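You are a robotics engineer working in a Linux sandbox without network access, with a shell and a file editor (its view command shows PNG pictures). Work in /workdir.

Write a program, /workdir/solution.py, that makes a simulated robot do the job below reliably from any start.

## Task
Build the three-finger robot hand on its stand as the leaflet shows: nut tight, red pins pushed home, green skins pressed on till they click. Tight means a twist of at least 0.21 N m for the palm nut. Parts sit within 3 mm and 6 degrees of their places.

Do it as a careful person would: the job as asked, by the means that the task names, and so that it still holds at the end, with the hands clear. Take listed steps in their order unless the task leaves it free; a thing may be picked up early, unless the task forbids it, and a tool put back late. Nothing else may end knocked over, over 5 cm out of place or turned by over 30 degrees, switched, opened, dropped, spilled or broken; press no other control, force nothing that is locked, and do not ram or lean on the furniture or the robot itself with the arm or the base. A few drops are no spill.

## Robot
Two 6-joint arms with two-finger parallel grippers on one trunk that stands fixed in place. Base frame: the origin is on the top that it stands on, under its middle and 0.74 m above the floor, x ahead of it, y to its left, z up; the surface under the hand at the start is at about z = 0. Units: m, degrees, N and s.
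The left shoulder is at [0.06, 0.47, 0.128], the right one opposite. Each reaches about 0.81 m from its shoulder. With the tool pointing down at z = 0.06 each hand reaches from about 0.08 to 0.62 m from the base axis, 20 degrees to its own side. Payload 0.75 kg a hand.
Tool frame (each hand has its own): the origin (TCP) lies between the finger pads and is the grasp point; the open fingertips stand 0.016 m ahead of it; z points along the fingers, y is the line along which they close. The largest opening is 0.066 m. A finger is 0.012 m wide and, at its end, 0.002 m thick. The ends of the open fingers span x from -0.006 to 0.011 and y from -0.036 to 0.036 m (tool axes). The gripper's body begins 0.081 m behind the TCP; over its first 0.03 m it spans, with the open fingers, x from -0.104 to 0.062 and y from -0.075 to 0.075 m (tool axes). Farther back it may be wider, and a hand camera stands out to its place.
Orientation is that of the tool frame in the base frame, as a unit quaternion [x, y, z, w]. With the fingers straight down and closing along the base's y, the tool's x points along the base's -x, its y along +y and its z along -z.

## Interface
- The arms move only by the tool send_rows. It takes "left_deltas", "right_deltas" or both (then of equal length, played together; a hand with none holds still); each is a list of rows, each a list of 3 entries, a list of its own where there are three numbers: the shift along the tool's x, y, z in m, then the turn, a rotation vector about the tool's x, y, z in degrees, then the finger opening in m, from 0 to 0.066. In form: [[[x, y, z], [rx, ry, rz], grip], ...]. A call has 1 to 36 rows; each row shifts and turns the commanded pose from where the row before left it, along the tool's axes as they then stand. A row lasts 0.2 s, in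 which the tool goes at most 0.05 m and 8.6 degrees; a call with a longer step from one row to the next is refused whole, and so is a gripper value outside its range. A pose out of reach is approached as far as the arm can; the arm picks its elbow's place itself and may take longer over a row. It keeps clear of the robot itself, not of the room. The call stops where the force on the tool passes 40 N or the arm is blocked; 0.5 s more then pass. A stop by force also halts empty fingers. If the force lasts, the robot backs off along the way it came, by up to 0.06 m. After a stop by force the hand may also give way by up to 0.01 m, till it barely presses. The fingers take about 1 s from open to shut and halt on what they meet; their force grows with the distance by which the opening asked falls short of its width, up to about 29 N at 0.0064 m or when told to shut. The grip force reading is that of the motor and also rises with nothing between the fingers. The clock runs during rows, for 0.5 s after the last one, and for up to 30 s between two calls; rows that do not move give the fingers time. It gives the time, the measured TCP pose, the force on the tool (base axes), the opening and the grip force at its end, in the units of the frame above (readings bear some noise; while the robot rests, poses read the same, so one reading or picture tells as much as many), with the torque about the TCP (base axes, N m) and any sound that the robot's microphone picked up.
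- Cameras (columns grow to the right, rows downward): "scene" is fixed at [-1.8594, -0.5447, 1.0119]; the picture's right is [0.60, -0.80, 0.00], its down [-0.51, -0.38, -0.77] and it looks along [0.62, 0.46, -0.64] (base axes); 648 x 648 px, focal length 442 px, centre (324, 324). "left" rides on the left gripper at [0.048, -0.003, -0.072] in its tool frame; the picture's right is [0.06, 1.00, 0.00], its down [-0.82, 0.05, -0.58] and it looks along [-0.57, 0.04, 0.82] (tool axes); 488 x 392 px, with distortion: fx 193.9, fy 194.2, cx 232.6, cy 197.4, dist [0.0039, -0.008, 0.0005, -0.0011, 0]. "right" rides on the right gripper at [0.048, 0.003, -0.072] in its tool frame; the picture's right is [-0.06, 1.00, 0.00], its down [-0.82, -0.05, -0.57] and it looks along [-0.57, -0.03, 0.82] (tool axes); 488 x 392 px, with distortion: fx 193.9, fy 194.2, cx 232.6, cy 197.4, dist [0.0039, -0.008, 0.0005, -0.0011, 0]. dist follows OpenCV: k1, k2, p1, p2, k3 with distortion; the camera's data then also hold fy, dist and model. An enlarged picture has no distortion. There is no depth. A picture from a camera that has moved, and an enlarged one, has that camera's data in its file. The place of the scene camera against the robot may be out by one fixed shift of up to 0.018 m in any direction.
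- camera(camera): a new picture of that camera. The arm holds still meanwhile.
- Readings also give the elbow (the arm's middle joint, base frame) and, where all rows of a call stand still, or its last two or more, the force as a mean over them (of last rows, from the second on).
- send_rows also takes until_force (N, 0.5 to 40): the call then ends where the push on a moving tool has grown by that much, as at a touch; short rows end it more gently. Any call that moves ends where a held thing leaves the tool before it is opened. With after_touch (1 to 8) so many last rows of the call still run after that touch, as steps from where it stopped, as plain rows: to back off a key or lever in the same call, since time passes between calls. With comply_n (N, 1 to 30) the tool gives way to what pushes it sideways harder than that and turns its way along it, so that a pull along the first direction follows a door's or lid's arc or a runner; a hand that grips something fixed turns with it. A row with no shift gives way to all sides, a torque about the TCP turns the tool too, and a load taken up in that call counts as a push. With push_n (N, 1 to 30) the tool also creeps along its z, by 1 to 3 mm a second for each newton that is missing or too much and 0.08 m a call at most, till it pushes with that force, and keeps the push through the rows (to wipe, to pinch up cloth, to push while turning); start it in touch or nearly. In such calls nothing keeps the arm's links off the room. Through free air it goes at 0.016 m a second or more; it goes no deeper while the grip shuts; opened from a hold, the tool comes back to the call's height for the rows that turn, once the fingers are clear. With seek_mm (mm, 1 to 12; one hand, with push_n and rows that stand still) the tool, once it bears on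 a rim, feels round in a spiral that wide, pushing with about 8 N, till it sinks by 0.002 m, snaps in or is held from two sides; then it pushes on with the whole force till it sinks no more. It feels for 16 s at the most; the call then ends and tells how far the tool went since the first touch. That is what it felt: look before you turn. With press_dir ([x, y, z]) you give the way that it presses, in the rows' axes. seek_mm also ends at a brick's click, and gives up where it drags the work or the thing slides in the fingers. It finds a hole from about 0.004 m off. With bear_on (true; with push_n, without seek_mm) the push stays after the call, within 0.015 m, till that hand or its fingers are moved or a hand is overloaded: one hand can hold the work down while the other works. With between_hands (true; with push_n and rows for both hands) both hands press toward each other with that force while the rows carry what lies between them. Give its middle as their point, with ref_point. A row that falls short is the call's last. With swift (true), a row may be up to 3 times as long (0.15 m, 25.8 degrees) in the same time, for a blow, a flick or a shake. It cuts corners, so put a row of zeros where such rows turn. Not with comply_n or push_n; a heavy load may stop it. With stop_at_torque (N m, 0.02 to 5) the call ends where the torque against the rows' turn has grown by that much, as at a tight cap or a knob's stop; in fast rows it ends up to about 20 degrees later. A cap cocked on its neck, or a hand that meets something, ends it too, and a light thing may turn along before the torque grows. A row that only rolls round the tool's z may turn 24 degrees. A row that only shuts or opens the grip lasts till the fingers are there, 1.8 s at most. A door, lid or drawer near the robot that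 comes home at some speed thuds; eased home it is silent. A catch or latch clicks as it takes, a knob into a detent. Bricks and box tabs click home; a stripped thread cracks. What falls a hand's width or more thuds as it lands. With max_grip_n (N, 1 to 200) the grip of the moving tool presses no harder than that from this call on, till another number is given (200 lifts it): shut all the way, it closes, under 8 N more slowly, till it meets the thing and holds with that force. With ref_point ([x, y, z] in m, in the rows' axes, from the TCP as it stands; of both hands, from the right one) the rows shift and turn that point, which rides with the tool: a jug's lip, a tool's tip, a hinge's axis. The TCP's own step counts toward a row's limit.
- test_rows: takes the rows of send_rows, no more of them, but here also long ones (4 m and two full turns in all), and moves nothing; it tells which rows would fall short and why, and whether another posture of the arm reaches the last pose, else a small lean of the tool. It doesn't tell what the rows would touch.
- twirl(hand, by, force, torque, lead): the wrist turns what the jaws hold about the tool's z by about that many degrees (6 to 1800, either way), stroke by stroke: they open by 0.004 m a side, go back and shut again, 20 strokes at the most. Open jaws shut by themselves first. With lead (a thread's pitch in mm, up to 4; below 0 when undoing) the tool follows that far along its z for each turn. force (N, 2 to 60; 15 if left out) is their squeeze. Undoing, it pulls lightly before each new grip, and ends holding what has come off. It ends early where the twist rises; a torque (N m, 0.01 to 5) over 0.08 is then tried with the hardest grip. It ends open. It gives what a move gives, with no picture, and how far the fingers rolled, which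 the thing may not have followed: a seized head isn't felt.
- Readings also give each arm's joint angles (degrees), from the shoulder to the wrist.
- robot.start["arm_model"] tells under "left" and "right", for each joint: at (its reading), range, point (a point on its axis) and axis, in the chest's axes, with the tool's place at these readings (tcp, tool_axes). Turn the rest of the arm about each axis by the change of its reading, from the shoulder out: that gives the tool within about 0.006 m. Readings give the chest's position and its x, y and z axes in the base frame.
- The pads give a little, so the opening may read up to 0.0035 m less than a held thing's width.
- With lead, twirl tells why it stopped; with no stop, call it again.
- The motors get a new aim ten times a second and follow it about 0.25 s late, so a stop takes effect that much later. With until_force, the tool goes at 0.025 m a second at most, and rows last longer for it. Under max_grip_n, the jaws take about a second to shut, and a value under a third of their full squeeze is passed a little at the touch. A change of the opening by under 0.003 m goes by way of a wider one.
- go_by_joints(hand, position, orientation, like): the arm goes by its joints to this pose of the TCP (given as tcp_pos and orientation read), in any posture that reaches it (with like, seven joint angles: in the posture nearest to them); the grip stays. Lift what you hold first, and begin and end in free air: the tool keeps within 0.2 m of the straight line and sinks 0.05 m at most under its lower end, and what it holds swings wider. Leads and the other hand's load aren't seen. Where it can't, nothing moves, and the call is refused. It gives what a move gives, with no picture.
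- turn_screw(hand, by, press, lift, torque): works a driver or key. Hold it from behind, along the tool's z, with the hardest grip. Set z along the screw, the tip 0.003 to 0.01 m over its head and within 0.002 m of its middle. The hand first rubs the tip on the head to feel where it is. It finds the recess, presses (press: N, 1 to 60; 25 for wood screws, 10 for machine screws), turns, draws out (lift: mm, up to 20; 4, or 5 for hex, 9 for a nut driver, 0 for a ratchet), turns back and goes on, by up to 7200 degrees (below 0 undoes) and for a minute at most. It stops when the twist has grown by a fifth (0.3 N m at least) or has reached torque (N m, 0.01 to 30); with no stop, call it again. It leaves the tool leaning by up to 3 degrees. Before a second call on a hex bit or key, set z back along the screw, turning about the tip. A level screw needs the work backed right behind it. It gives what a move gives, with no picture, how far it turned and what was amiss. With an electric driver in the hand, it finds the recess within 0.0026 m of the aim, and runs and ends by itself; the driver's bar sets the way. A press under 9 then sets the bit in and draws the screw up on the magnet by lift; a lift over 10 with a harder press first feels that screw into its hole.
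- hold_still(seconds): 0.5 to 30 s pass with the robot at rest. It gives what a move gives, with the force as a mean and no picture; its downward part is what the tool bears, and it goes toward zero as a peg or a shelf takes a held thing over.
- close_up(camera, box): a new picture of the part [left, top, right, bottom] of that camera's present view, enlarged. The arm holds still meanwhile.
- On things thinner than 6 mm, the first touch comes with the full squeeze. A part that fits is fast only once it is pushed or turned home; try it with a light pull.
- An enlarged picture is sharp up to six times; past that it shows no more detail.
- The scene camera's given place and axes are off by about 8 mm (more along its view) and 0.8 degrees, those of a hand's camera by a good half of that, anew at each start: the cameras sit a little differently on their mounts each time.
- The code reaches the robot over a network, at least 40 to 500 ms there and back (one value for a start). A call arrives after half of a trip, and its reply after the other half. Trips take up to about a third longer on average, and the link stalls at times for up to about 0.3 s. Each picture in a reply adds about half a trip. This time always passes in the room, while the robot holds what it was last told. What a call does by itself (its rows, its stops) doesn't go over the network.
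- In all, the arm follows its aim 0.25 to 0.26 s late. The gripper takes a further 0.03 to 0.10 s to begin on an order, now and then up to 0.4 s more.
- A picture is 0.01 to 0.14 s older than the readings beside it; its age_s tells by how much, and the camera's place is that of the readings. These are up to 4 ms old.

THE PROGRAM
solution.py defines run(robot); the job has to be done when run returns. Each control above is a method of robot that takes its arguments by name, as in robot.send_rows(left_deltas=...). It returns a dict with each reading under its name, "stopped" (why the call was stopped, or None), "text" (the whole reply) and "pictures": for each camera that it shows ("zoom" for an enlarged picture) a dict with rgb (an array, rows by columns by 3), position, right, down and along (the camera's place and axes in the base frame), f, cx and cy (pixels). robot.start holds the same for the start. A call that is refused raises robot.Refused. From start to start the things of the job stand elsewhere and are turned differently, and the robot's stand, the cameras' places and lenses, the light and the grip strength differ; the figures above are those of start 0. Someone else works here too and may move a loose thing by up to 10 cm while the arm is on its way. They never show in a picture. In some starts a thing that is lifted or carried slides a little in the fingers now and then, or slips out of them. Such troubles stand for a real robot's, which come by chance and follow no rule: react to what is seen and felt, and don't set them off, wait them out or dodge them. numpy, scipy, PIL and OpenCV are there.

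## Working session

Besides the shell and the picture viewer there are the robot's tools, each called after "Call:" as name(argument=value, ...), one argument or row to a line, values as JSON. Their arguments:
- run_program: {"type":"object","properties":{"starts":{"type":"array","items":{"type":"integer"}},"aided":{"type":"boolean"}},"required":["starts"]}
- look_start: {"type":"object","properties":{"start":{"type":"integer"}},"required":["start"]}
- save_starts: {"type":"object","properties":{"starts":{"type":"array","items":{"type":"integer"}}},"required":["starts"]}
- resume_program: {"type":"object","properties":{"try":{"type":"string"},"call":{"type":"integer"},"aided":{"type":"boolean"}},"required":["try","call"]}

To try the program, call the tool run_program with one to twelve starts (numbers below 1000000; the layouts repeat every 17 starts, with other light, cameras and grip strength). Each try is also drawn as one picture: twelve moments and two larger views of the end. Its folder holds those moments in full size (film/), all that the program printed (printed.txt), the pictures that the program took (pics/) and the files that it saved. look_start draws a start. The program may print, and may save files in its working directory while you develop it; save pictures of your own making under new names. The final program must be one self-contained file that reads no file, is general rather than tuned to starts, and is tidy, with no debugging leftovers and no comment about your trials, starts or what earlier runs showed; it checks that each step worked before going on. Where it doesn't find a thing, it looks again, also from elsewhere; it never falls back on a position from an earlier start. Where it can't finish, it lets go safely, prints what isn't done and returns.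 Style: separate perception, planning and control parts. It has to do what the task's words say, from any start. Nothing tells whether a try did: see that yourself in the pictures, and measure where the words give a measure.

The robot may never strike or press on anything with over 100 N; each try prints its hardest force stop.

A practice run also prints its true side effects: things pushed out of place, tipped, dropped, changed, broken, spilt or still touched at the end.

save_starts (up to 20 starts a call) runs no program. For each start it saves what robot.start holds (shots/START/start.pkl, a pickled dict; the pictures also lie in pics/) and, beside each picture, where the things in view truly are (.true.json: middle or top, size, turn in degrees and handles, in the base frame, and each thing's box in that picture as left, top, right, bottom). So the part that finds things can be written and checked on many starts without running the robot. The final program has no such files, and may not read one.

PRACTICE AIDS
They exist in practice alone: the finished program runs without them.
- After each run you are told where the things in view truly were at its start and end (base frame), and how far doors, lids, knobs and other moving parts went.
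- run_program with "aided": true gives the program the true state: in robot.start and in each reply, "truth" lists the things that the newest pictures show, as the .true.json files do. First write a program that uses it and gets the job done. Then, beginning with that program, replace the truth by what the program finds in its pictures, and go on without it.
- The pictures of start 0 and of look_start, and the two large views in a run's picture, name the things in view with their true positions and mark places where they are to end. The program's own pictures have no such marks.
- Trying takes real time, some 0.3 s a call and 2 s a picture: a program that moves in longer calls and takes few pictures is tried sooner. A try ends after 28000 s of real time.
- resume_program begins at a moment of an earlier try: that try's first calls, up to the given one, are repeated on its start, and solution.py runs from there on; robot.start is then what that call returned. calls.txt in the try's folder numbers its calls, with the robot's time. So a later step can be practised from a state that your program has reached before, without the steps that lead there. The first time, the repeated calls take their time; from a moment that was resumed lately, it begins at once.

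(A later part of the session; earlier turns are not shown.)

View /tmp/m1.png

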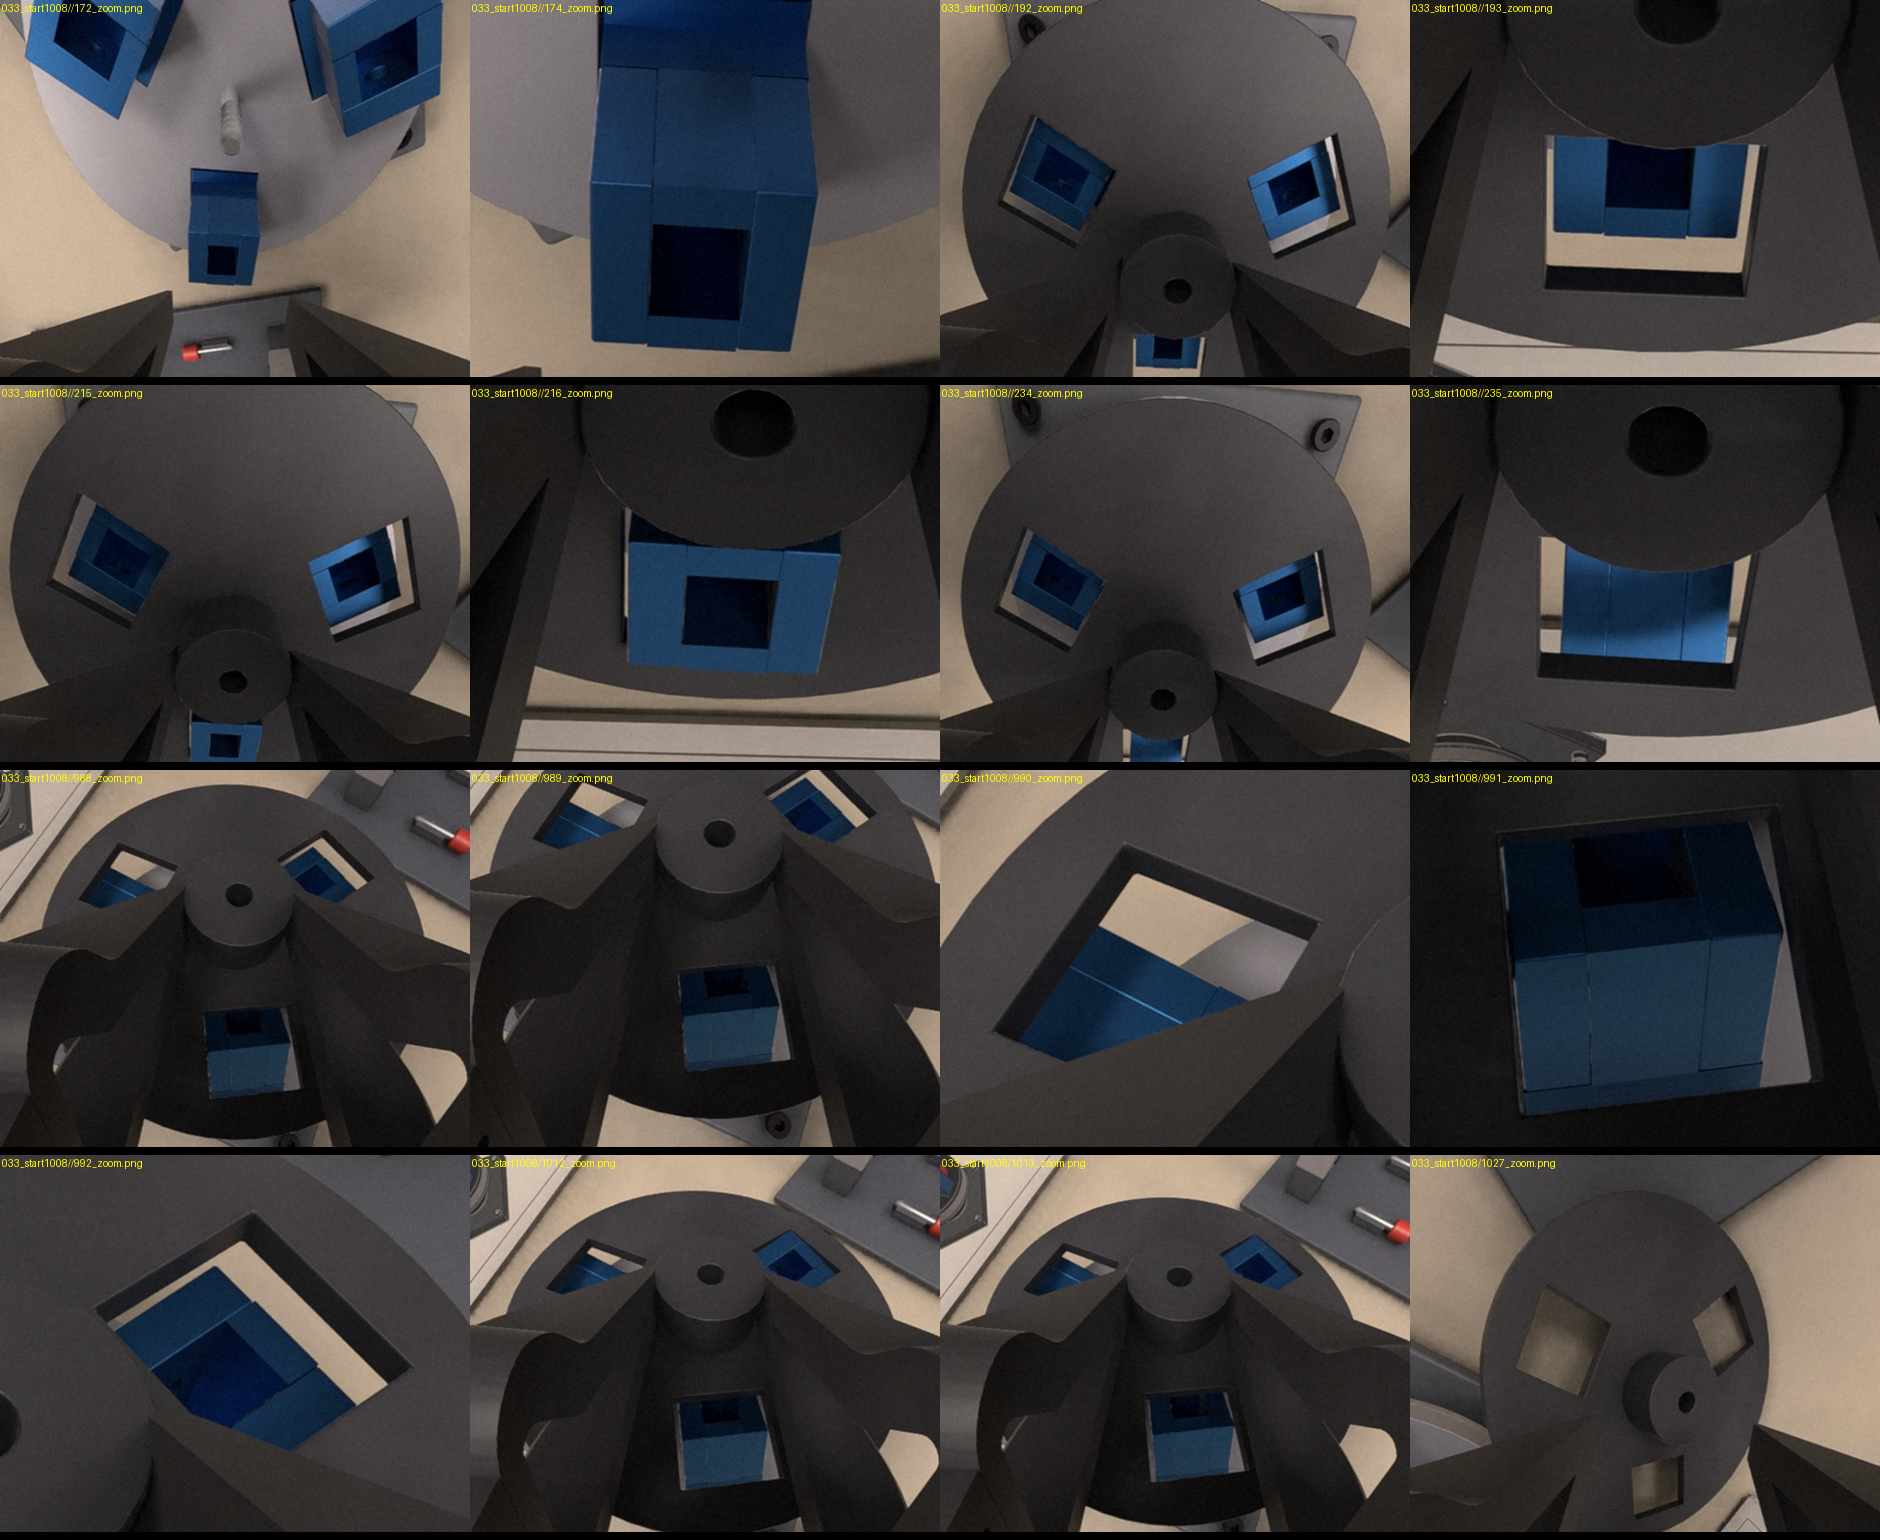

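View /tmp/m2.png

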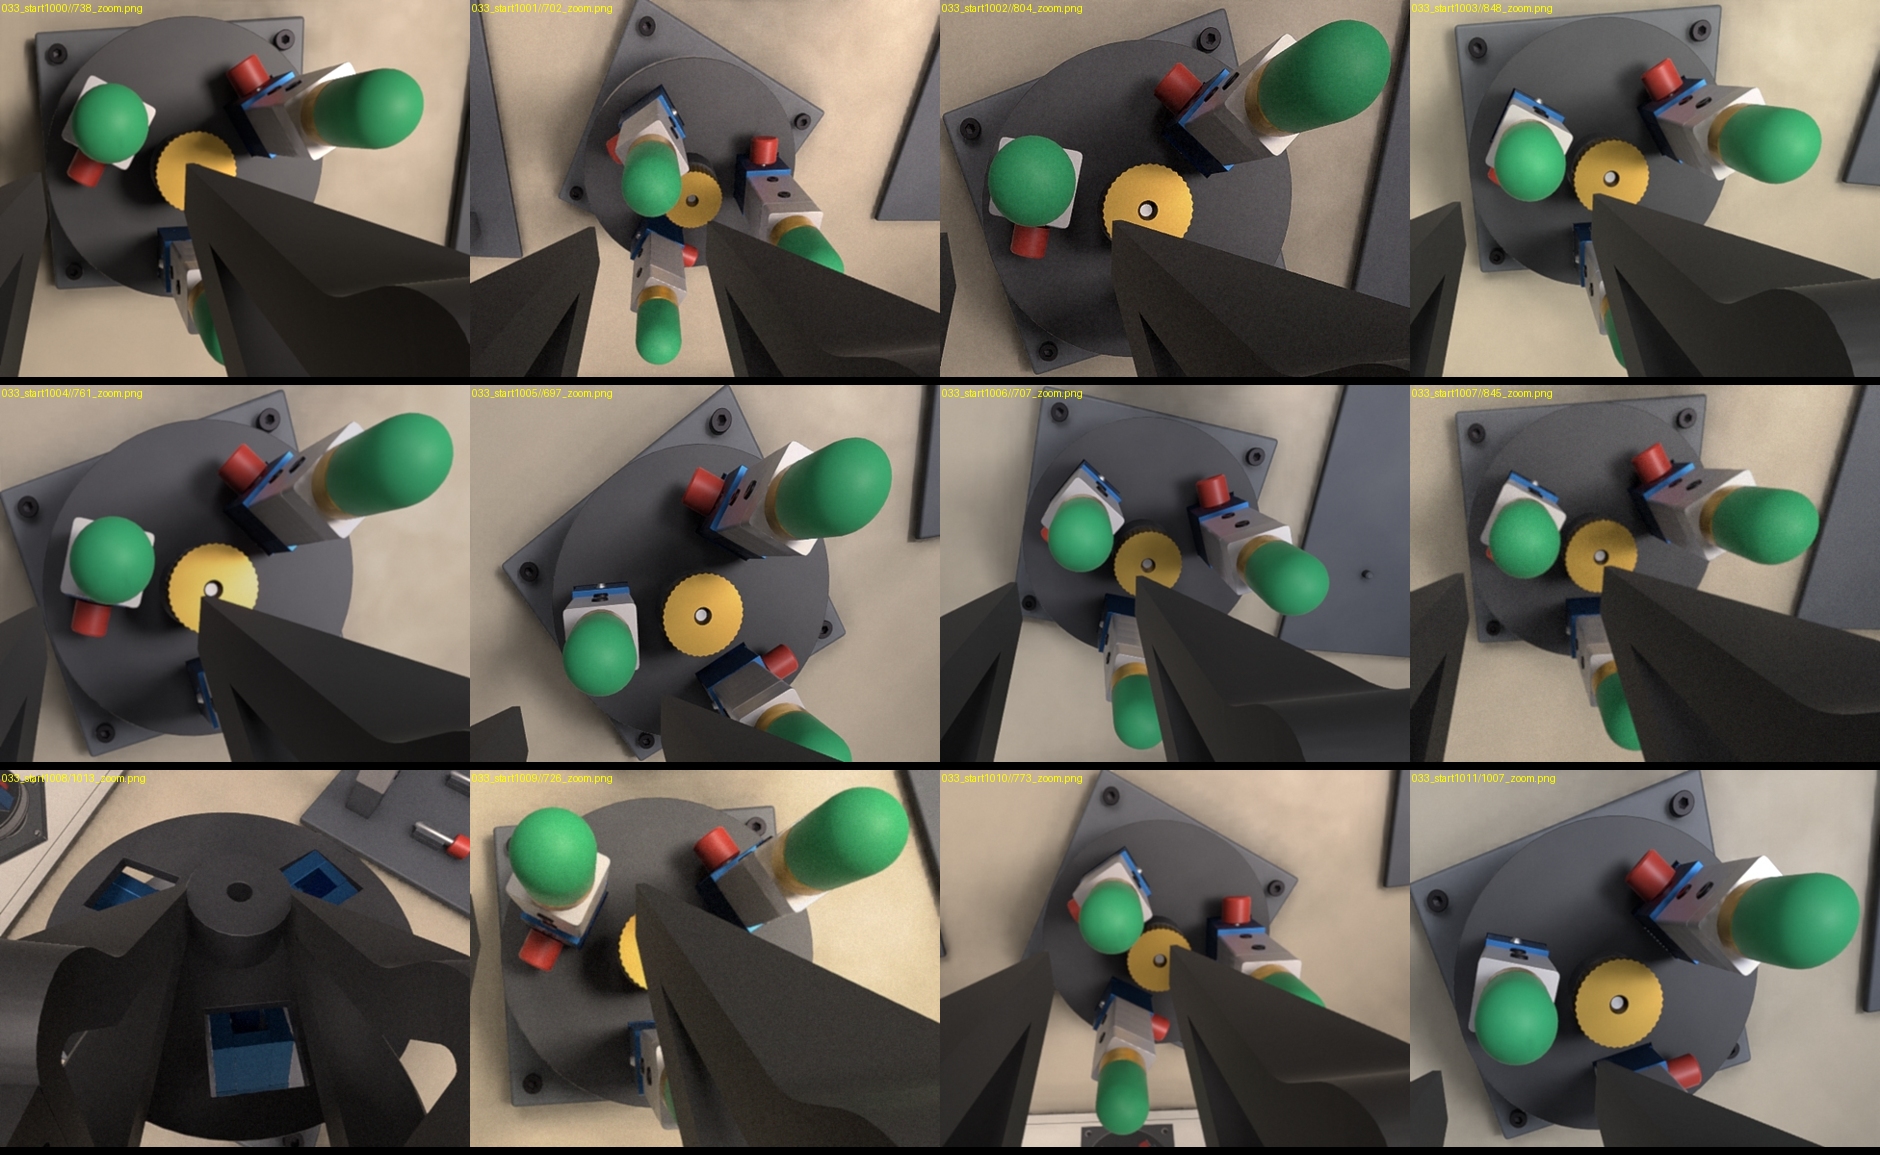

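```bash
cd /workdir; cat src/d_eye*; sed -n 1,242p src/d_plan*; cat dev/build.sh; sed -n 1,140p dev/devtools.py
```

```text
# ======================================================================================
# Perception: where the hand truly is, and where things are against it
# ======================================================================================

IN_SLOT = (6, 6, 0.7, 0.3, 0.3, 3)     # the leeway of a part in its place in the kit,
LEVEL = (6, 6, 4, 0.4, 0.4, 8)          # of one that rests on some level face,
ASKEW = (6, 6, 5, 6, 6, 8)              # and of one that leans on something


class Calibration:
    """A Kalman filter over the joints' offsets, the fingers' place on the wrist and one landmark's pose."""

    LANDMARK = slice(12, 18)

    def __init__(self, linkage):
        self.linkage = linkage
        self.state = np.zeros(18)
        self.doubt = np.diag(np.square([0.5, 0.7, 1.0, 2.5, 2.5, 2.5, 1.5, 1.5, 1.5, 0.6, 0.6, 0.6] + [1.0] * 6))
        self.anchor, self.joints = np.eye(4), None

    def tool(self, joints, state=None):
        state = self.state if state is None else state
        return self.linkage.pose(joints + state[:6]) @ frame(state[6:9], state[9:12])

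    def joints_for(self, goal, near=None):
        goal = goal @ inverse(frame(self.state[6:9], self.state[9:12]))
        joints = self.linkage.posture(goal) if near is None else self.linkage.solve(goal, near + self.state[:6])
        return None if joints is None else joints - self.state[:6]

    def landmark(self, state=None):
        state = self.state if state is None else state
        return self.anchor @ frame(state[12:15], state[15:18])

    def adopt(self, pose):
        """Begins with a new landmark, of which it is known only that it rests level on the bench."""
        self.anchor, self.joints = shift(*pose[:2, 3]) @ spin(z=heading(pose)), None
        self.state[self.LANDMARK] = self.doubt[self.LANDMARK] = self.doubt[:, self.LANDMARK] = 0
        self.doubt[self.LANDMARK, self.LANDMARK] = np.diag(np.square([50, 50, 1.2, 0.2, 0.2, 20]))

    def learn(self, joints, mount, fit):
        """Takes in a sighting of the landmark, unless it shows that the landmark has been moved."""
        def misfit(state):
            return offset_of(inverse(self.landmark(state)) @ self.tool(joints, state) @ mount @ fit.pose)

        if self.joints is not None:
            travel = np.linalg.norm(joints - self.joints)
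            drift = np.array([0.1, 0.1, 0.1, 0.02, 0.02, 0.04]) * np.sqrt(0.5 + travel / 4)
            self.doubt[self.LANDMARK, self.LANDMARK] += np.diag(np.square(drift))
        self.joints, prior = joints, self.state.copy()
        noise = fit.doubt + np.diag(np.square([0.12, 0.12, 0.15, 0.06, 0.06, 0.06]))
        for _ in range(3):
            error = misfit(self.state)
            slope = np.array([misfit(self.state + 1e-3 * axis) - error for axis in np.eye(18)]).T / 1e-3
            error, weights = error + slope @ (prior - self.state), np.linalg.inv(slope @ self.doubt @ slope.T + noise)
            gain = self.doubt @ slope.T @ weights
            self.state = prior - gain @ error
        if error @ weights @ error > 150:
            self.state = prior
            return False
        self.doubt -= gain @ slope @ self.doubt
        self.doubt = (self.doubt + self.doubt.T) / 2
        return True


class Eye:
    """The camera of one hand."""

    def __init__(self, robot, arm):
        self.robot, self.arm = robot, arm
        data = robot.start["pictures"][arm.side]
        nominal = np.eye(4)
        nominal[:3, :3] = Rotation.from_matrix(np.array([data["right"], data["down"], data["along"]]).T).as_matrix()
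        nominal[:3, 3] = np.array(data["position"]) * 1000
        self.lens = Picture(data)
        self.mount = find_mount(self.lens, arm.gap, inverse(arm.pose) @ nominal)

    @property
    def pose(self):
        return self.arm.pose @ self.mount

    def fingers(self):
        return make_fingers(round(self.arm.gap, 1)), inverse(self.mount)

    def take(self, points, margin=6.0, detail=12.0):
        """An enlarged picture round these points of the camera's frame."""
        size = self.lens.size
        pixels = np.clip(self.lens.project(points), 0, size)
        scale = self.lens.f / np.median(points[:, 2])
        low, high = pixels.min(0) - margin * scale, pixels.max(0) + margin * scale
        span = size * np.clip(max(*((high - low) / size), scale / detail), 1 / 6, 1)
        corner = np.clip((low + high - span) / 2, 0, size - span)
        box = [int(round(value)) for value in (*corner, *(corner + span))]
        return Picture(self.robot.close_up(camera=self.arm.side, box=box)["pictures"]["zoom"])

    def overview(self, shape, pose, reach):
        """A picture of all the places to which a shape may have slid from this pose."""
        corners = np.array([(x, y, 0) for x in (-reach, reach) for y in (-reach, reach)])
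        points = (carry(pose, shape.surface())[::20, None] + corners).reshape(-1, 3)
        return self.take(carry(inverse(self.pose), points))

    def search(self, shape, poses, reach, blockers=()):
        """Finds a landmark anywhere within reach of the first pose; blockers are in the camera's frame."""
        picture, back = self.overview(shape, poses[0], reach), inverse(self.pose)
        fits = [fit_shape(shape, back @ pose, picture, (20, 20, 10, 3, 3, 6), (10, 7, 5, 3, 2), blockers=blockers)
                for pose in scan_for(shape, poses, self.pose, picture, reach, blockers)[:5]]
        return max(fits, key=lambda fit: fit.score * np.sqrt(fit.count), default=Fit(back @ poses[0]))

    def spot(self, kind, place, reach, blockers):
        """Finds a loose part anywhere within reach of a place, by a close look at the likeliest spots."""
        shape, best = kind.shape, Fit(np.eye(4))
        poses = [shift(*place) @ pose for pose in restings(kind, kind.tilts[:3])]
        found = scan_for(shape, poses, self.pose, self.overview(shape, shift(*place), reach), reach, blockers, 2, kind.colour)
        for likely in distinct(shape, found, (22, 360), 4):
            best = max(best, self.make_out(kind, (*shape.middle(likely)[:2, 3], place[2]), blockers), key=Fit.evidence)
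            if best.score > 0.75:
                break
        return best

    def make_out(self, kind, place, blockers):
        """How a loose part lies at about this place."""
        shape, camera, back, fits = kind.shape, self.pose, inverse(self.pose), [Fit(np.eye(4))]
        half = (kind.top - kind.foot) / 2
        picture = self.take(carry(back @ shift(*place), slab((-half, half), (-half, half), (0, 25))), 12, shape.detail)
        poses = [shift(*place) @ pose for pose in restings(kind, kind.tilts)]
        for pose in distinct(shape, scan_for(shape, poses, camera, picture, 18, blockers, 4, kind.colour), (5, 15), 16):
            fits += fits_from([None], shape, back @ pose, picture, (LEVEL, ASKEW), back @ shape.middle(pose), blockers)
        fits.sort(key=Fit.evidence, reverse=True)
        if fits[0].score < 0.8:
            fits += [polish(shape, fit, picture, camera, blockers) for fit in fits[:3] if fit.count]
        for fit in fits * bool(kind.colour):
            fit.score += 0.3 * (colour_share(kind, fit.pose, picture) - fit.score)
        return max(fits, key=Fit.evidence)

    def sight(self, shape, pose, leeway, blockers=(), reach=12.0, about=None, guesses=(), lowest=-np.inf):
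        """Fits a shape that is expected at this pose in the camera's frame or at other guesses, give or take reach.

        lowest: how far along its own z it can at the least be from that pose.
        """
        points = carry(pose, visible_edges(shape, pose, blockers)[0])
        points = points[self.lens.holds(self.lens.project(points))]
        if len(points) < 12:
            return Fit(pose)
        picture = self.take(points, max(reach / 2, 3), shape.detail)
        pixels = int(reach * picture.f / np.median(points[:, 2]))
        starts = [start for guess in (pose, *guesses) for start in slide_onto(shape, guess, picture, pixels, blockers)]
        fits = [fit for fit in fits_from(starts, shape, pose, picture, leeway, about, blockers)
                if (inverse(pose) @ fit.pose)[2, 3] > lowest]
        return max(fits, key=lambda fit: fit.score, default=Fit(pose))


# ======================================================================================
# Planning: grasps and ways
# ======================================================================================

PIN_SHORT = 8.0     # how far short of home a pin is let go, to be pushed the rest of the way
OPEN = 66.0


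def pointing_down(yaw, pitch=0.0):
    """The tool's turn when its camera faces this way and its fingers lean that far the same way."""
    return spin(z=yaw) @ spin(y=180 - pitch)


def raised(pose, height):
    return shift(z=height) @ pose


class Approach:
    """The straight way along which one point of the hand comes to its goal; the axis points back from there."""

    def __init__(self, tool, point, axis=(0, 0, 1)):
        self.tool, self.point, self.axis = tool, np.asarray(point, float), np.asarray(axis, float)

    def at(self, gap):
        return shift(*self.axis * gap) @ self.tool

    def miss(self, pose):
        """How far the point still has to go with the hand in this pose, and how far it is beside the way."""
        miss = carry(pose, self.point) - carry(self.tool, self.point)
        return miss @ self.axis, np.linalg.norm(np.cross(miss, self.axis))

    def aside(self, step):
        """One of the ways on a spiral round this one, turned a little as well."""
        goal, size = carry(self.tool, self.point), np.sqrt(step)
        across = carry(frame(turn=137.5 * step * self.axis), unit(np.cross(self.axis, (1, 1, 1))))
        moved = frame(goal + 0.25 * size * across, 0.22 * size * np.sin(2 * step) * self.axis)
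        return Approach(moved @ shift(*-goal) @ self.tool, self.point, self.axis)


class Clutter:
    """The things on the bench, of which the hand has to keep clear."""

    def __init__(self, shape):
        self.shape, self.points = shape, shape.surface()[::2]

    def room(self, tool, solids, points):
        return min(solids.clearance(carry(inverse(tool), self.points)), self.shape.clearance(carry(tool, points)))

    def body_cost(self, tool):
        """0 when the gripper's body is well clear with the tool in this pose, above 100 when it is not clear."""
        room = self.room(tool, GRIPPER, BODY)
        return 100.0 * (room < 4) + max(0, 16 - room) / 3

    def crowding(self, tool, gap):
        """The same for the whole hand, whose fingers may brush against something."""
        room = self.room(tool, make_fingers(round(gap)), slab((-2, 8), (-gap / 2, gap / 2), [TIPS]))
        return self.body_cost(tool) + 2 * max(0, 2 - room) + 8 * max(0, -1 - room)


def mast_room(tool):
    """How far the gripper's body stays from the mast and the leaflet."""
    return SURROUNDINGS.clearance(carry(tool, BODY))


def base_room(arm, tool, gap):
    """How far the fingers stay from the base of their own arm."""
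    points = carry(tool, finger_points(gap))
    return np.maximum(np.linalg.norm(points[:, :2] - arm.linkage.points[0, :2], axis=1) - 110, points[:, 2] - 88).min()


def route(start, goal, height, berth, roll):
    """Positions of the tool, a row each, and the share of its turn: up, round the mast at this distance, and down."""
    ends = np.array([start[:3, 3], goal[:3, 3]])
    radii, angles = np.linalg.norm(ends[:, :2], axis=1), np.arctan2(ends[:, 1], ends[:, 0])
    wide = roll > 30 or abs(angles[1] - angles[0]) > 0.6
    swing, heights = np.maximum(radii, berth if wide else berth - 165), np.maximum(ends[:, 2], height)
    stops = np.array([(radii[0], angles[0], ends[0, 2], 0), (radii[0], angles[0], heights[0], 0),
                      (swing[0], angles[0], heights[0], 0), (swing[1], angles[1], heights[1], 1),
                      (radii[1], angles[1], heights[1], 1), (radii[1], angles[1], ends[1, 2], 1)])
    rows = []
    for one, other in zip(stops, stops[1:]):
        change = np.abs(other - one)
        length = np.linalg.norm(change[:3] * (1, swing.max(), 1))
        count = int(np.ceil(max(length / 22, change[3] * roll / 5.5) - 1e-6))
        shares = np.arange(1, count + 1) / max(count, 1)
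        for radius, angle, z, share in one + (shares - np.sin(2 * np.pi * shares) / 20)[:, None] * (other - one):
            rows.append(((radius * np.cos(angle), radius * np.sin(angle), z), share))
    return rows or [(ends[1], 1.0)]


def strain(arm, tool, gap=40.0):
    """How awkward a pose of the tool is for the arm: 0 when easy, above 100 when it cannot be had."""
    joints = arm.calibration.joints_for(tool)
    if joints is None:
        return 1000.0
    room, stretch, mast = arm.linkage.room(joints), arm.linkage.stretch(joints), mast_room(tool)
    base = min(base_room(arm, pose, gap) for pose in (tool, arm.linkage.pose(joints)))
    bend, floor = joints[4], carry(tool, BODY)[:, 2].min()
    barred = room < 4 or stretch > 0.985 or mast < 3 or base < 1 or bend < 15 or floor < 14
    refusals = sum(np.abs(joints - other).max() < 12 for other in arm.shunned)
    return (100.0 * barred + 40 * refusals + max(0, 20 - room) / 4 + max(0, stretch - 0.89) * 70 + max(0, 25 - mast) / 4
            + max(0, 10 - base) / 1.5 + max(0, 30 - bend) / 5 + max(0, 25 - floor) / 5)


def viewpoint(arm, target, distance, aside=0.0, slant=0.0):
    """A pose from which the camera sees the target clear of the fingers, at about this slant."""
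    shoulder = arm.linkage.points[0]
    ahead = np.degrees(np.arctan2(*(target - shoulder)[1::-1]))
    poses = [(abs(pitch - slant) / 10 + abs(turn) / 30,
              shift(*target) @ pointing_down(ahead + aside + turn, pitch) @ shift(-28, 0, 72 - distance))
             for pitch in (0, 10, 20, 30, 40) for turn in range(-100, 101, 25)]
    return min(poses, key=lambda entry: entry[0] + strain(arm, entry[1]))[1]


def has_toppled(kind, resting):
    return kind is not PIN and lean(resting) > 45


def is_upside_down(kind, resting):
    return kind is NUT and lean(resting) > 135


def grasps(kind, resting):
    """The ways to hold a part, as (cost, the tool's pose in the part's frame, the width between the fingers)."""
    if kind is PIN:
        head = inverse(resting) @ shift(*carry(resting, (0, 0, 7))) @ spin(z=heading(resting @ spin(y=90)))
        ways = ((0, 0, 18), (0.5, 0, 14), (2, 0, 10), (3, 180, -16), (3.5, 180, -12), (5, 180, -8))
        return [(cost + roll ** 2 / 120, head @ spin(x=roll) @ shift(z=abs(roll) / 20 - 3) @ pointing_down(yaw, pitch)
                 @ shift(-PAD, 0, -TIPS), kind.width) for roll in (0, 10, -10, 16, -16, 22, -22) for cost, yaw, pitch in ways]
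    across, depth, lower = 0.0 if kind is NUT else PAD, 0.0, [0]
    if is_upside_down(kind, resting):   # the hand leans one way to take it, and the other way to stand it on its edge
        across, depth, lower = PAD, 4.0, [4]
        ways = [(0, yaw, 180 + pitch) for yaw in range(0, 360, 30) for pitch in (47, -43)]
< truncated lines 287-294 >
...ys = [(abs(pitch) / 4 + yaw % 120 / 6, yaw, pitch) for yaw in range(0, 360, 60) for pitch in (0, 7, -7, 14, -14)]
    else:
        pitches = (0,) if kind is NUT else (0, 10, -10, 20, -20, 30)
        ways = [(abs(pitch) / 8, yaw, pitch) for yaw in range(0, 360, 90 if kind.turns else 30) for pitch in pitches]
    return [(cost + down / 5, shift(z=kind.tips + depth - down) @ pointing_down(yaw, pitch) @ shift(-across, 0, depth - TIPS),
             21.85 if kind in (KNUCKLE, LINK) and yaw % 180 else kind.width) for cost, yaw, pitch in ways for down in lower]


def seatings(kind, seat, held):
    """The poses in which a part that is held so may go onto its seat."""
    if kind is PIN:
        up, level = -held[2, :3], seat[2, :3]
        upright = np.degrees(np.arctan2(level[1], level[0]) - np.arctan2(up[1], up[0]))
        return [seat @ spin(z=upright + turn) for turn in range(-40, 41, 5)]
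    return [seat @ spin(z=turn) for turn in kind.turns or range(0, 360, 15)]


def hovering(kind, seat, skyline):
    """Where a part waits, clear of all that is built, before it goes onto its seat."""
    if kind is PIN:
        return raised(seat @ shift(z=kind.plunge + 9), 25)
    return raised(seat, max(skyline + 10 - seat[2, 3] - kind.foot, kind.plunge + 15))


def best_seating(arm, kind, seat, clutter, skyline, held):
    """Of those poses, the easiest for the arm, with its cost."""
    fingers = finger_points(kind.width + kind.release - 1, 4)

    def cost(pose):
        tool = pose @ inverse(held)
        reach = max(strain(arm, tool), strain(arm, hovering(kind, pose, skyline) @ inverse(held)))
        if reach >= 100:
            return reach
        room = clutter.shape.clearance(carry(pose @ shift(z=PIN_SHORT * (kind is PIN)) @ inverse(held), fingers))
        crowding, tilt = clutter.body_cost(tool) + 2 * max(0, (1 if kind is COVER else 5) - room), 180 - lean(tool)
        leaning = tilt / 40 + max(0, tilt - 30) / 5 + 100 * (kind is NUT and tilt > 8)
        return reach + crowding + leaning + abs(wrap(heading(tool) - 180)) / 120

    return min(((cost(pose), pose) for pose in seatings(kind, seat, held)), key=lambda entry: entry[0])


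def best_setting_down(arm, kind, slot, clutter, held):
    """Of the poses in which a held part can be set down in its slot, the easiest for the arm, with its cost."""
    def cost(pose):
        tool = pose @ inverse(held)
        reach = max(strain(arm, raised(tool, height)) for height in (0, 45))
        return reach + clutter.crowding(tool, kind.width + kind.release) + abs(wrap(heading(tool) - 180)) / 120

    return min(((cost(pose), pose) for pose in seatings(kind, slot, held)), key=lambda entry: entry[0])


def best_laying_down(arm, kind, stand, clutter, held):
    """A pose of the tool over a free part of the bench, leaning as it does now or so as to set a part on its edge."""
    leaning, side = frame(turn=turn_of(arm.pose)), np.sign(arm.linkage.points[0, 1])
    if is_upside_down(kind, arm.pose @ held) and abs(held[0, 2]) > 0.5:
        leaning = pointing_down(0, np.clip(-np.degrees(np.arctan(held[2, 2] / held[0, 2])), -45, 52))

    def cost(tool):
        """To stand a lying part up, the hand will have to come from the side of its top."""
        top = shift(*tool[:3, 3]) @ spin(z=heading(tool @ held @ spin(y=-90)))
        again = min(strain(arm, raised(pose, 50)) + clutter.body_cost(pose) + 100 * (mast_room(pose) < 8)
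                    for pose in (top @ pointing_down(180, 49), top @ pointing_down(0, -42)))
        room = clutter.shape.clearance(carry(tool @ held, kind.shape.surface()))
        return (strain(arm, tool) + clutter.crowding(tool, OPEN) + max(0, 12 - room) / 2
                + min(again, 50) * has_toppled(kind, tool @ held))

    return min((shift(x, stand[1, 3] + side * y, 24) @ spin(z=turn) @ leaning
                for x in (215, 245, 275) for y in (120, 165) for turn in range(0, 360, 30)), key=cost)


def choose_grasp(arm, part, resting, clutter, onward):
    """The grasp that suits the place where the part rests and, by the cost that onward gives, the next one."""
    options, best, least = [], None, 100
    for cost, grasp, width in grasps(part.kind, resting):
        tool, gap = resting @ grasp, width + part.kind.spare
        cost += max(strain(arm, raised(tool, height), gap) for height in (0, 60))
        cost += clutter.crowding(tool, gap) + abs(wrap(heading(tool) - 180)) / 180
        cost += 6 * sum(np.abs(turn_of(inverse(other) @ grasp)).max() < 3 for other in part.tried)
        options.append((cost, grasp, width))
    for cost, grasp, width in sorted(options, key=lambda entry: entry[0]):
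        if cost < least:
            further, state = onward(inverse(grasp))
            if cost + further < least:
                best, least = (grasp, width, state), cost + further
    if best is None:
        raise Trouble("no grasp is within reach")
    return best


def stroke_ends(arm):
    """How far the hand can turn back and on about its own axis, clear of the mast and of the joint's ends."""
    def free(angle):
        return abs(arm.joints[5] + angle * arm.linkage.handedness) < 165 and mast_room(arm.pose @ spin(z=angle)) > 10

    back = on = 0
    while free(back - 5):
        back -= 5
    while free(on + 5):
        on += 5
    return back, on
#!/bin/bash
# build.sh [files...] [runs/X/ck_name_N.bin]
cd /workdir; cat src/*.py > solution.py
for f in "$@"; do
  case $f in
    *.bin) n=${f##*_}; echo "RESUME = (${n%.bin}, '$(base64 -w0 $f)')" >> solution.py;;
    *) cat $f >> solution.py;;
  esac
done
python3 -m py_compile solution.py && echo built


# ---- dev only ----
import pickle, time
np.set_printoptions(precision=2, suppress=True, linewidth=200)
def log(*a):
    with open("log.txt", "a") as f: print(*a, file=f)
_n = [0]
def snapshot(pic, items, blockers=(), name=""):
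    im = cv2.resize(pic.rgb, None, fx=1.5, fy=1.5, interpolation=cv2.INTER_CUBIC)
    for shape, pose in items:
        pts, px, nr = edges_in(pic, pose, *visible_edges(shape, pose, blockers))
        if not len(pts): continue
        d, t = pic.crossings(px, nr, 2)
        ok = ((np.abs(d) < 1) & (t > 0.25)).any(1)
        for (u, v), o in zip((px + 0.5) * 1.5 - 0.5, ok):
            cv2.circle(im, (int(round(u * 16)), int(round(v * 16))), 12, (0, 255, 0) if o else (255, 0, 255), -1, cv2.LINE_AA, 4)
    im = np.ascontiguousarray(im[::-1, ::-1, ::-1])
    _n[0] += 1
    cv2.putText(im, "%d %s" % (_n[0], name), (4, 18), 0, 0.6, (0, 255, 255), 2)
    cv2.imwrite("v%03d.jpg" % _n[0], im)
    return _n[0]
_take, _sight, _search, _send = Eye.take, Eye.sight, Eye.search, Arm.send_steps
def take(self, *a, **k):
    self.last = _take(self, *a, **k); _taken.append(self.last); del _taken[:-8]; return self.last
_taken = []
def sight(self, shape, pose, leeway, blockers=(), reach=12.0, about=None, guesses=(), lowest=-np.inf):
    self.last = None
    k = dict(reach=reach, about=about, guesses=guesses, lowest=lowest)
    fit = _sight(self, shape, pose, leeway, blockers, **k)
    if self.last is not None:
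        n = snapshot(self.last, [(shape, fit.pose)], blockers, "%.2f" % fit.score)
        pickle.dump((self.last.rgb, self.last.f, self.last.centre, vars(shape), pose, leeway, [(vars(b), p) for b, p in blockers], k, fit.pose, self.pose), open("s%03d.pkl" % n, "wb"))
        log("  sight v%03d x%.1f score %.2f n %d" % (n, self.last.f / 194, fit.score, fit.count), "off", offset_of(inverse(pose) @ fit.pose))
    return fit
def search(self, shape, poses, reach, blockers=(), **k):
    t = time.process_time()
    fit = _search(self, shape, poses, reach, blockers, **k)
    n = snapshot(self.last, [(shape, fit.pose)], blockers, "search %.2f" % fit.score)
    pickle.dump((self.last.rgb, self.last.f, self.last.centre, vars(shape), poses, reach, [(vars(b), p) for b, p in blockers], k, fit.pose, self.pose), open("s%03d.pkl" % n, "wb"))
    log("  search v%03d score %.2f n %d" % (n, fit.score, fit.count), offset_of(self.pose @ fit.pose), "%.1fs" % (time.process_time() - t))
    return fit
_spot, _overview = Eye.spot, Eye.overview
def overview(self, *a):
    self.wide = _overview(self, *a); return self.wide
def spot(self, kind, place, reach, blockers):
    t = time.process_time(); _taken.clear(); shape = kind.shape
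    fit = _spot(self, kind, place, reach, blockers)
    poses = [shift(*place) @ restings(kind, kind.tilts[:1])[0]]
    n = snapshot(self.wide, [(shape, fit.pose)], blockers, "spot %.2f" % fit.score)
    pickle.dump((self.wide.rgb, self.wide.f, self.wide.centre, vars(shape), poses, reach, [(vars(b), p) for b, p in blockers], {"close": [(q.rgb, q.f, q.centre) for q in _taken[1:]]}, fit.pose, self.pose), open("s%03d.pkl" % n, "wb"))
    if fit.count: snapshot(max(_taken[1:], key=lambda q: -np.abs(q.project(shape.middle(fit.pose)[:3, 3]) - q.size / 2).max()), [(shape, fit.pose)], blockers, "spot close")
    log("SPOT v%03d score %.2f n %d" % (n, fit.score, fit.count), shape.middle(self.pose @ fit.pose)[:3, 3], "lean %.0f" % lean(self.pose @ fit.pose), "looks %d %.1fs" % (len(_taken) - 1, time.process_time() - t))
    return fit
Eye.spot, Eye.overview = spot, overview
def send(self, commands, command, **k):
    went = _send(self, commands, command, **k)
    r = self.reply
    extra = [l for l in r["text"].split("\n") if not l.startswith(("left", "right", "chest", "clock", "truth"))]
    log("    t%.0f %s rows %d at" % (r["clock"], self.side[0], len(commands)), self.pose[:3, 3], "lead", self.command - self.joints - self.friction.sag(self.joints), "F", self.force, "gap %.1f" % self.gap, "tw %.2f" % self.twist, k or "", r["stopped"] or "", " ".join(extra)[:300])
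    return went
Eye.take, Eye.sight, Eye.search, Arm.send_steps = take, sight, search, send

import io, base64, zlib
class Counted:
    def __init__(self, robot, n=0):
        self._r, self.n, self.start, self.Refused = robot, n, robot.start, robot.Refused
        self.seen_truth = {}
    def __getattr__(self, name):
        f = getattr(self._r, name)
        def g(**k):
            r = f(**k); self.n += 1
            snd = {k2: v for k2, v in r.items() if not k2.startswith(("left", "right", "chest")) and k2 not in ("clock", "text", "pictures", "truth", "stopped")}
            if name == "close_up" and r.get("truth"):
                with open("truth.txt", "a") as f2:
                    for e in r["truth"]: print(self.n, "t%.0f" % r.get("clock", -1), "v%03d" % (_n[0] + 1), e["name"], np.array(e["centre"]) * 1000, e.get("yaw"), e.get("tilt"), file=f2)
            snd.pop("stops so far", None)
            if snd and name != "close_up": log("  EXTRA", self.n, str(snd)[:300])
            if name not in ("send_rows", "close_up", "camera"):
                extra = [l for l in r["text"].split("\n") if not l.startswith(("left", "right", "chest", "clock", "truth"))]
                log("  CALL", self.n, name, k, r.get("stopped"), " | ".join(extra)[:600])
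            return r
        return g
KINDS = {k.name: k for k in (KNUCKLE, COVER, NUT, LINK, PIN, CORE, SKIN)}
def checkpoint(robot, obj, parts, name):
    class P(pickle.Pickler):
        def persistent_id(self, o):
            if o is robot: return ("robot",)
            if isinstance(o, type) and globals().get(o.__name__) is o and o is not Rotation: return ("class", o.__name__)
            if isinstance(o, Kind): return ("kind", o.name)
            if isinstance(o, Part): return ("part", [p is o for p in parts].index(True), {k: v for k, v in vars(o).items() if k not in ("kind", "seat", "slot", "onto") and not (k == "rest" and v is o.slot)})
            if isinstance(o, Picture): return ("lens", o.f, o.centre, o.size)
            if isinstance(o, dict) and "pictures" in o: return ("reply",)
    b = io.BytesIO(); P(b).dump(obj)
    open("ck_%s_%d.bin" % (name, robot.n), "wb").write(zlib.compress(b.getvalue()))
    log("CHECKPOINT", name, robot.n)
def restore(robot, blob, parts):
    class U(pickle.Unpickler):
        def persistent_load(self, i):
            if i[0] == "robot": return robot
            if i[0] == "class": return globals()[i[1]]
            if i[0] == "kind": return KINDS[i[1]]
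            if i[0] == "part": vars(parts[i[1]]).update(i[2]); return parts[i[1]]
            if i[0] == "reply": return robot.start
            p = Picture.__new__(Picture); p.f, p.centre, p.size = i[1:]; return p
    return U(io.BytesIO(zlib.decompress(base64.b64decode(blob)))).load()
def truth_of(robot, name=None):
    r = robot.camera(camera="scene")
    return [(t["name"], t["centre"], t["yaw"], t["tilt"], t["foot_top_z"]) for t in r.get("truth", []) if name is None or name in t["name"]]
RESUME = None


def _wrap(cls, name, after=None, before=None):
    f = getattr(cls, name)
    def g(self, *a, **k):
        if before: before(self, *a)
        try:
            r = f(self, *a, **k)
        except Trouble as t:
            log("TROUBLE in", name, t); raise
        if after: after(self, r, *a)
        return r
    setattr(cls, name, g)
def _begin(h, p, *a): log("PART", p.kind.name, h.everything.index(p), p.state, "t%.0f" % h.arm.reply["clock"], "call", h.arm.robot.n)
for _m in ("fetch", "fit", "finish", "look_for", "put_back", "lay_down"): _wrap(Hand, _m, before=_begin)
_wrap(Hand, "take_hold", lambda h, r, *a: log("HOLD", r, a[0].state, offset_of(h.held) if r else "", "gap %.1f" % h.arm.gap, h.arm.reply[h.arm.side + "_grasp_force"], "lean %.0f" % (180 - lean(h.arm.pose)), "base %.0f" % base_room(h.arm, h.arm.pose, 35), h.arm.joints))
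def _mis(arm, way):
    m = carry(arm.pose, way.point) - carry(way.tool, way.point)
    return "gap %.1f beside %s" % (m @ way.axis, m - (m @ way.axis) * way.axis)
_wrap(Hand, "aim", lambda h, way, p, turn: log("AIMED", _mis(h.arm, way), "lean %.0f" % (180 - lean(h.arm.pose)), "room %.1f" % h.built().clearance(carry(way.at(PIN_SHORT * (p.kind is PIN)), finger_points(h.arm.gap, 4))), "strain %.1f" % strain(h.arm, h.arm.pose), "stand", h.stand[:2, 3], "%.1f" % heading(h.stand), "scale", h.arm.friction.scale))
_wrap(Arm, "lower", lambda a, r, way, g: log("LOWER to %.0f" % g, _mis(a, way)))
_wrap(Arm, "peck", lambda a, r, way, *x: log("ENTER" if r else "MISS", _mis(a, way)))
_wrap(Hand, "play_of", lambda h, r, parts: log("PLAY", (carry(r, parts[0].seat[:3, 3] * (len(parts) == 1)) - parts[0].seat[:3, 3] * (len(parts) == 1))[:2], "%.2f" % heading(r)) if parts else None)
_wrap(Arm, "settle", lambda a, r, way, g, w: log("  settled at %.1f" % g, _mis(a, way)))
_wrap(Hand, "press", lambda h, r, p, way: log("PRESS", _mis(h.arm, way), h.arm.heard))
_wrap(Hand, "inspect", lambda h, r, p: log("INSPECT", None if r is None else offset_of(r)))
_wrap(Hand, "regrip_nut", lambda h, r, *a: log("REGRIP", "%.2f" % r, "gap %.1f" % h.arm.gap))
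_wrap(Hand, "tighten", lambda h, r: log("TWIST %.3f" % r))
_wrap(Calibration, "learn", lambda c, r, *a: None if r else log("  learn refused", c.state[:12]))
_install, _run, _hands = install, run, []
```

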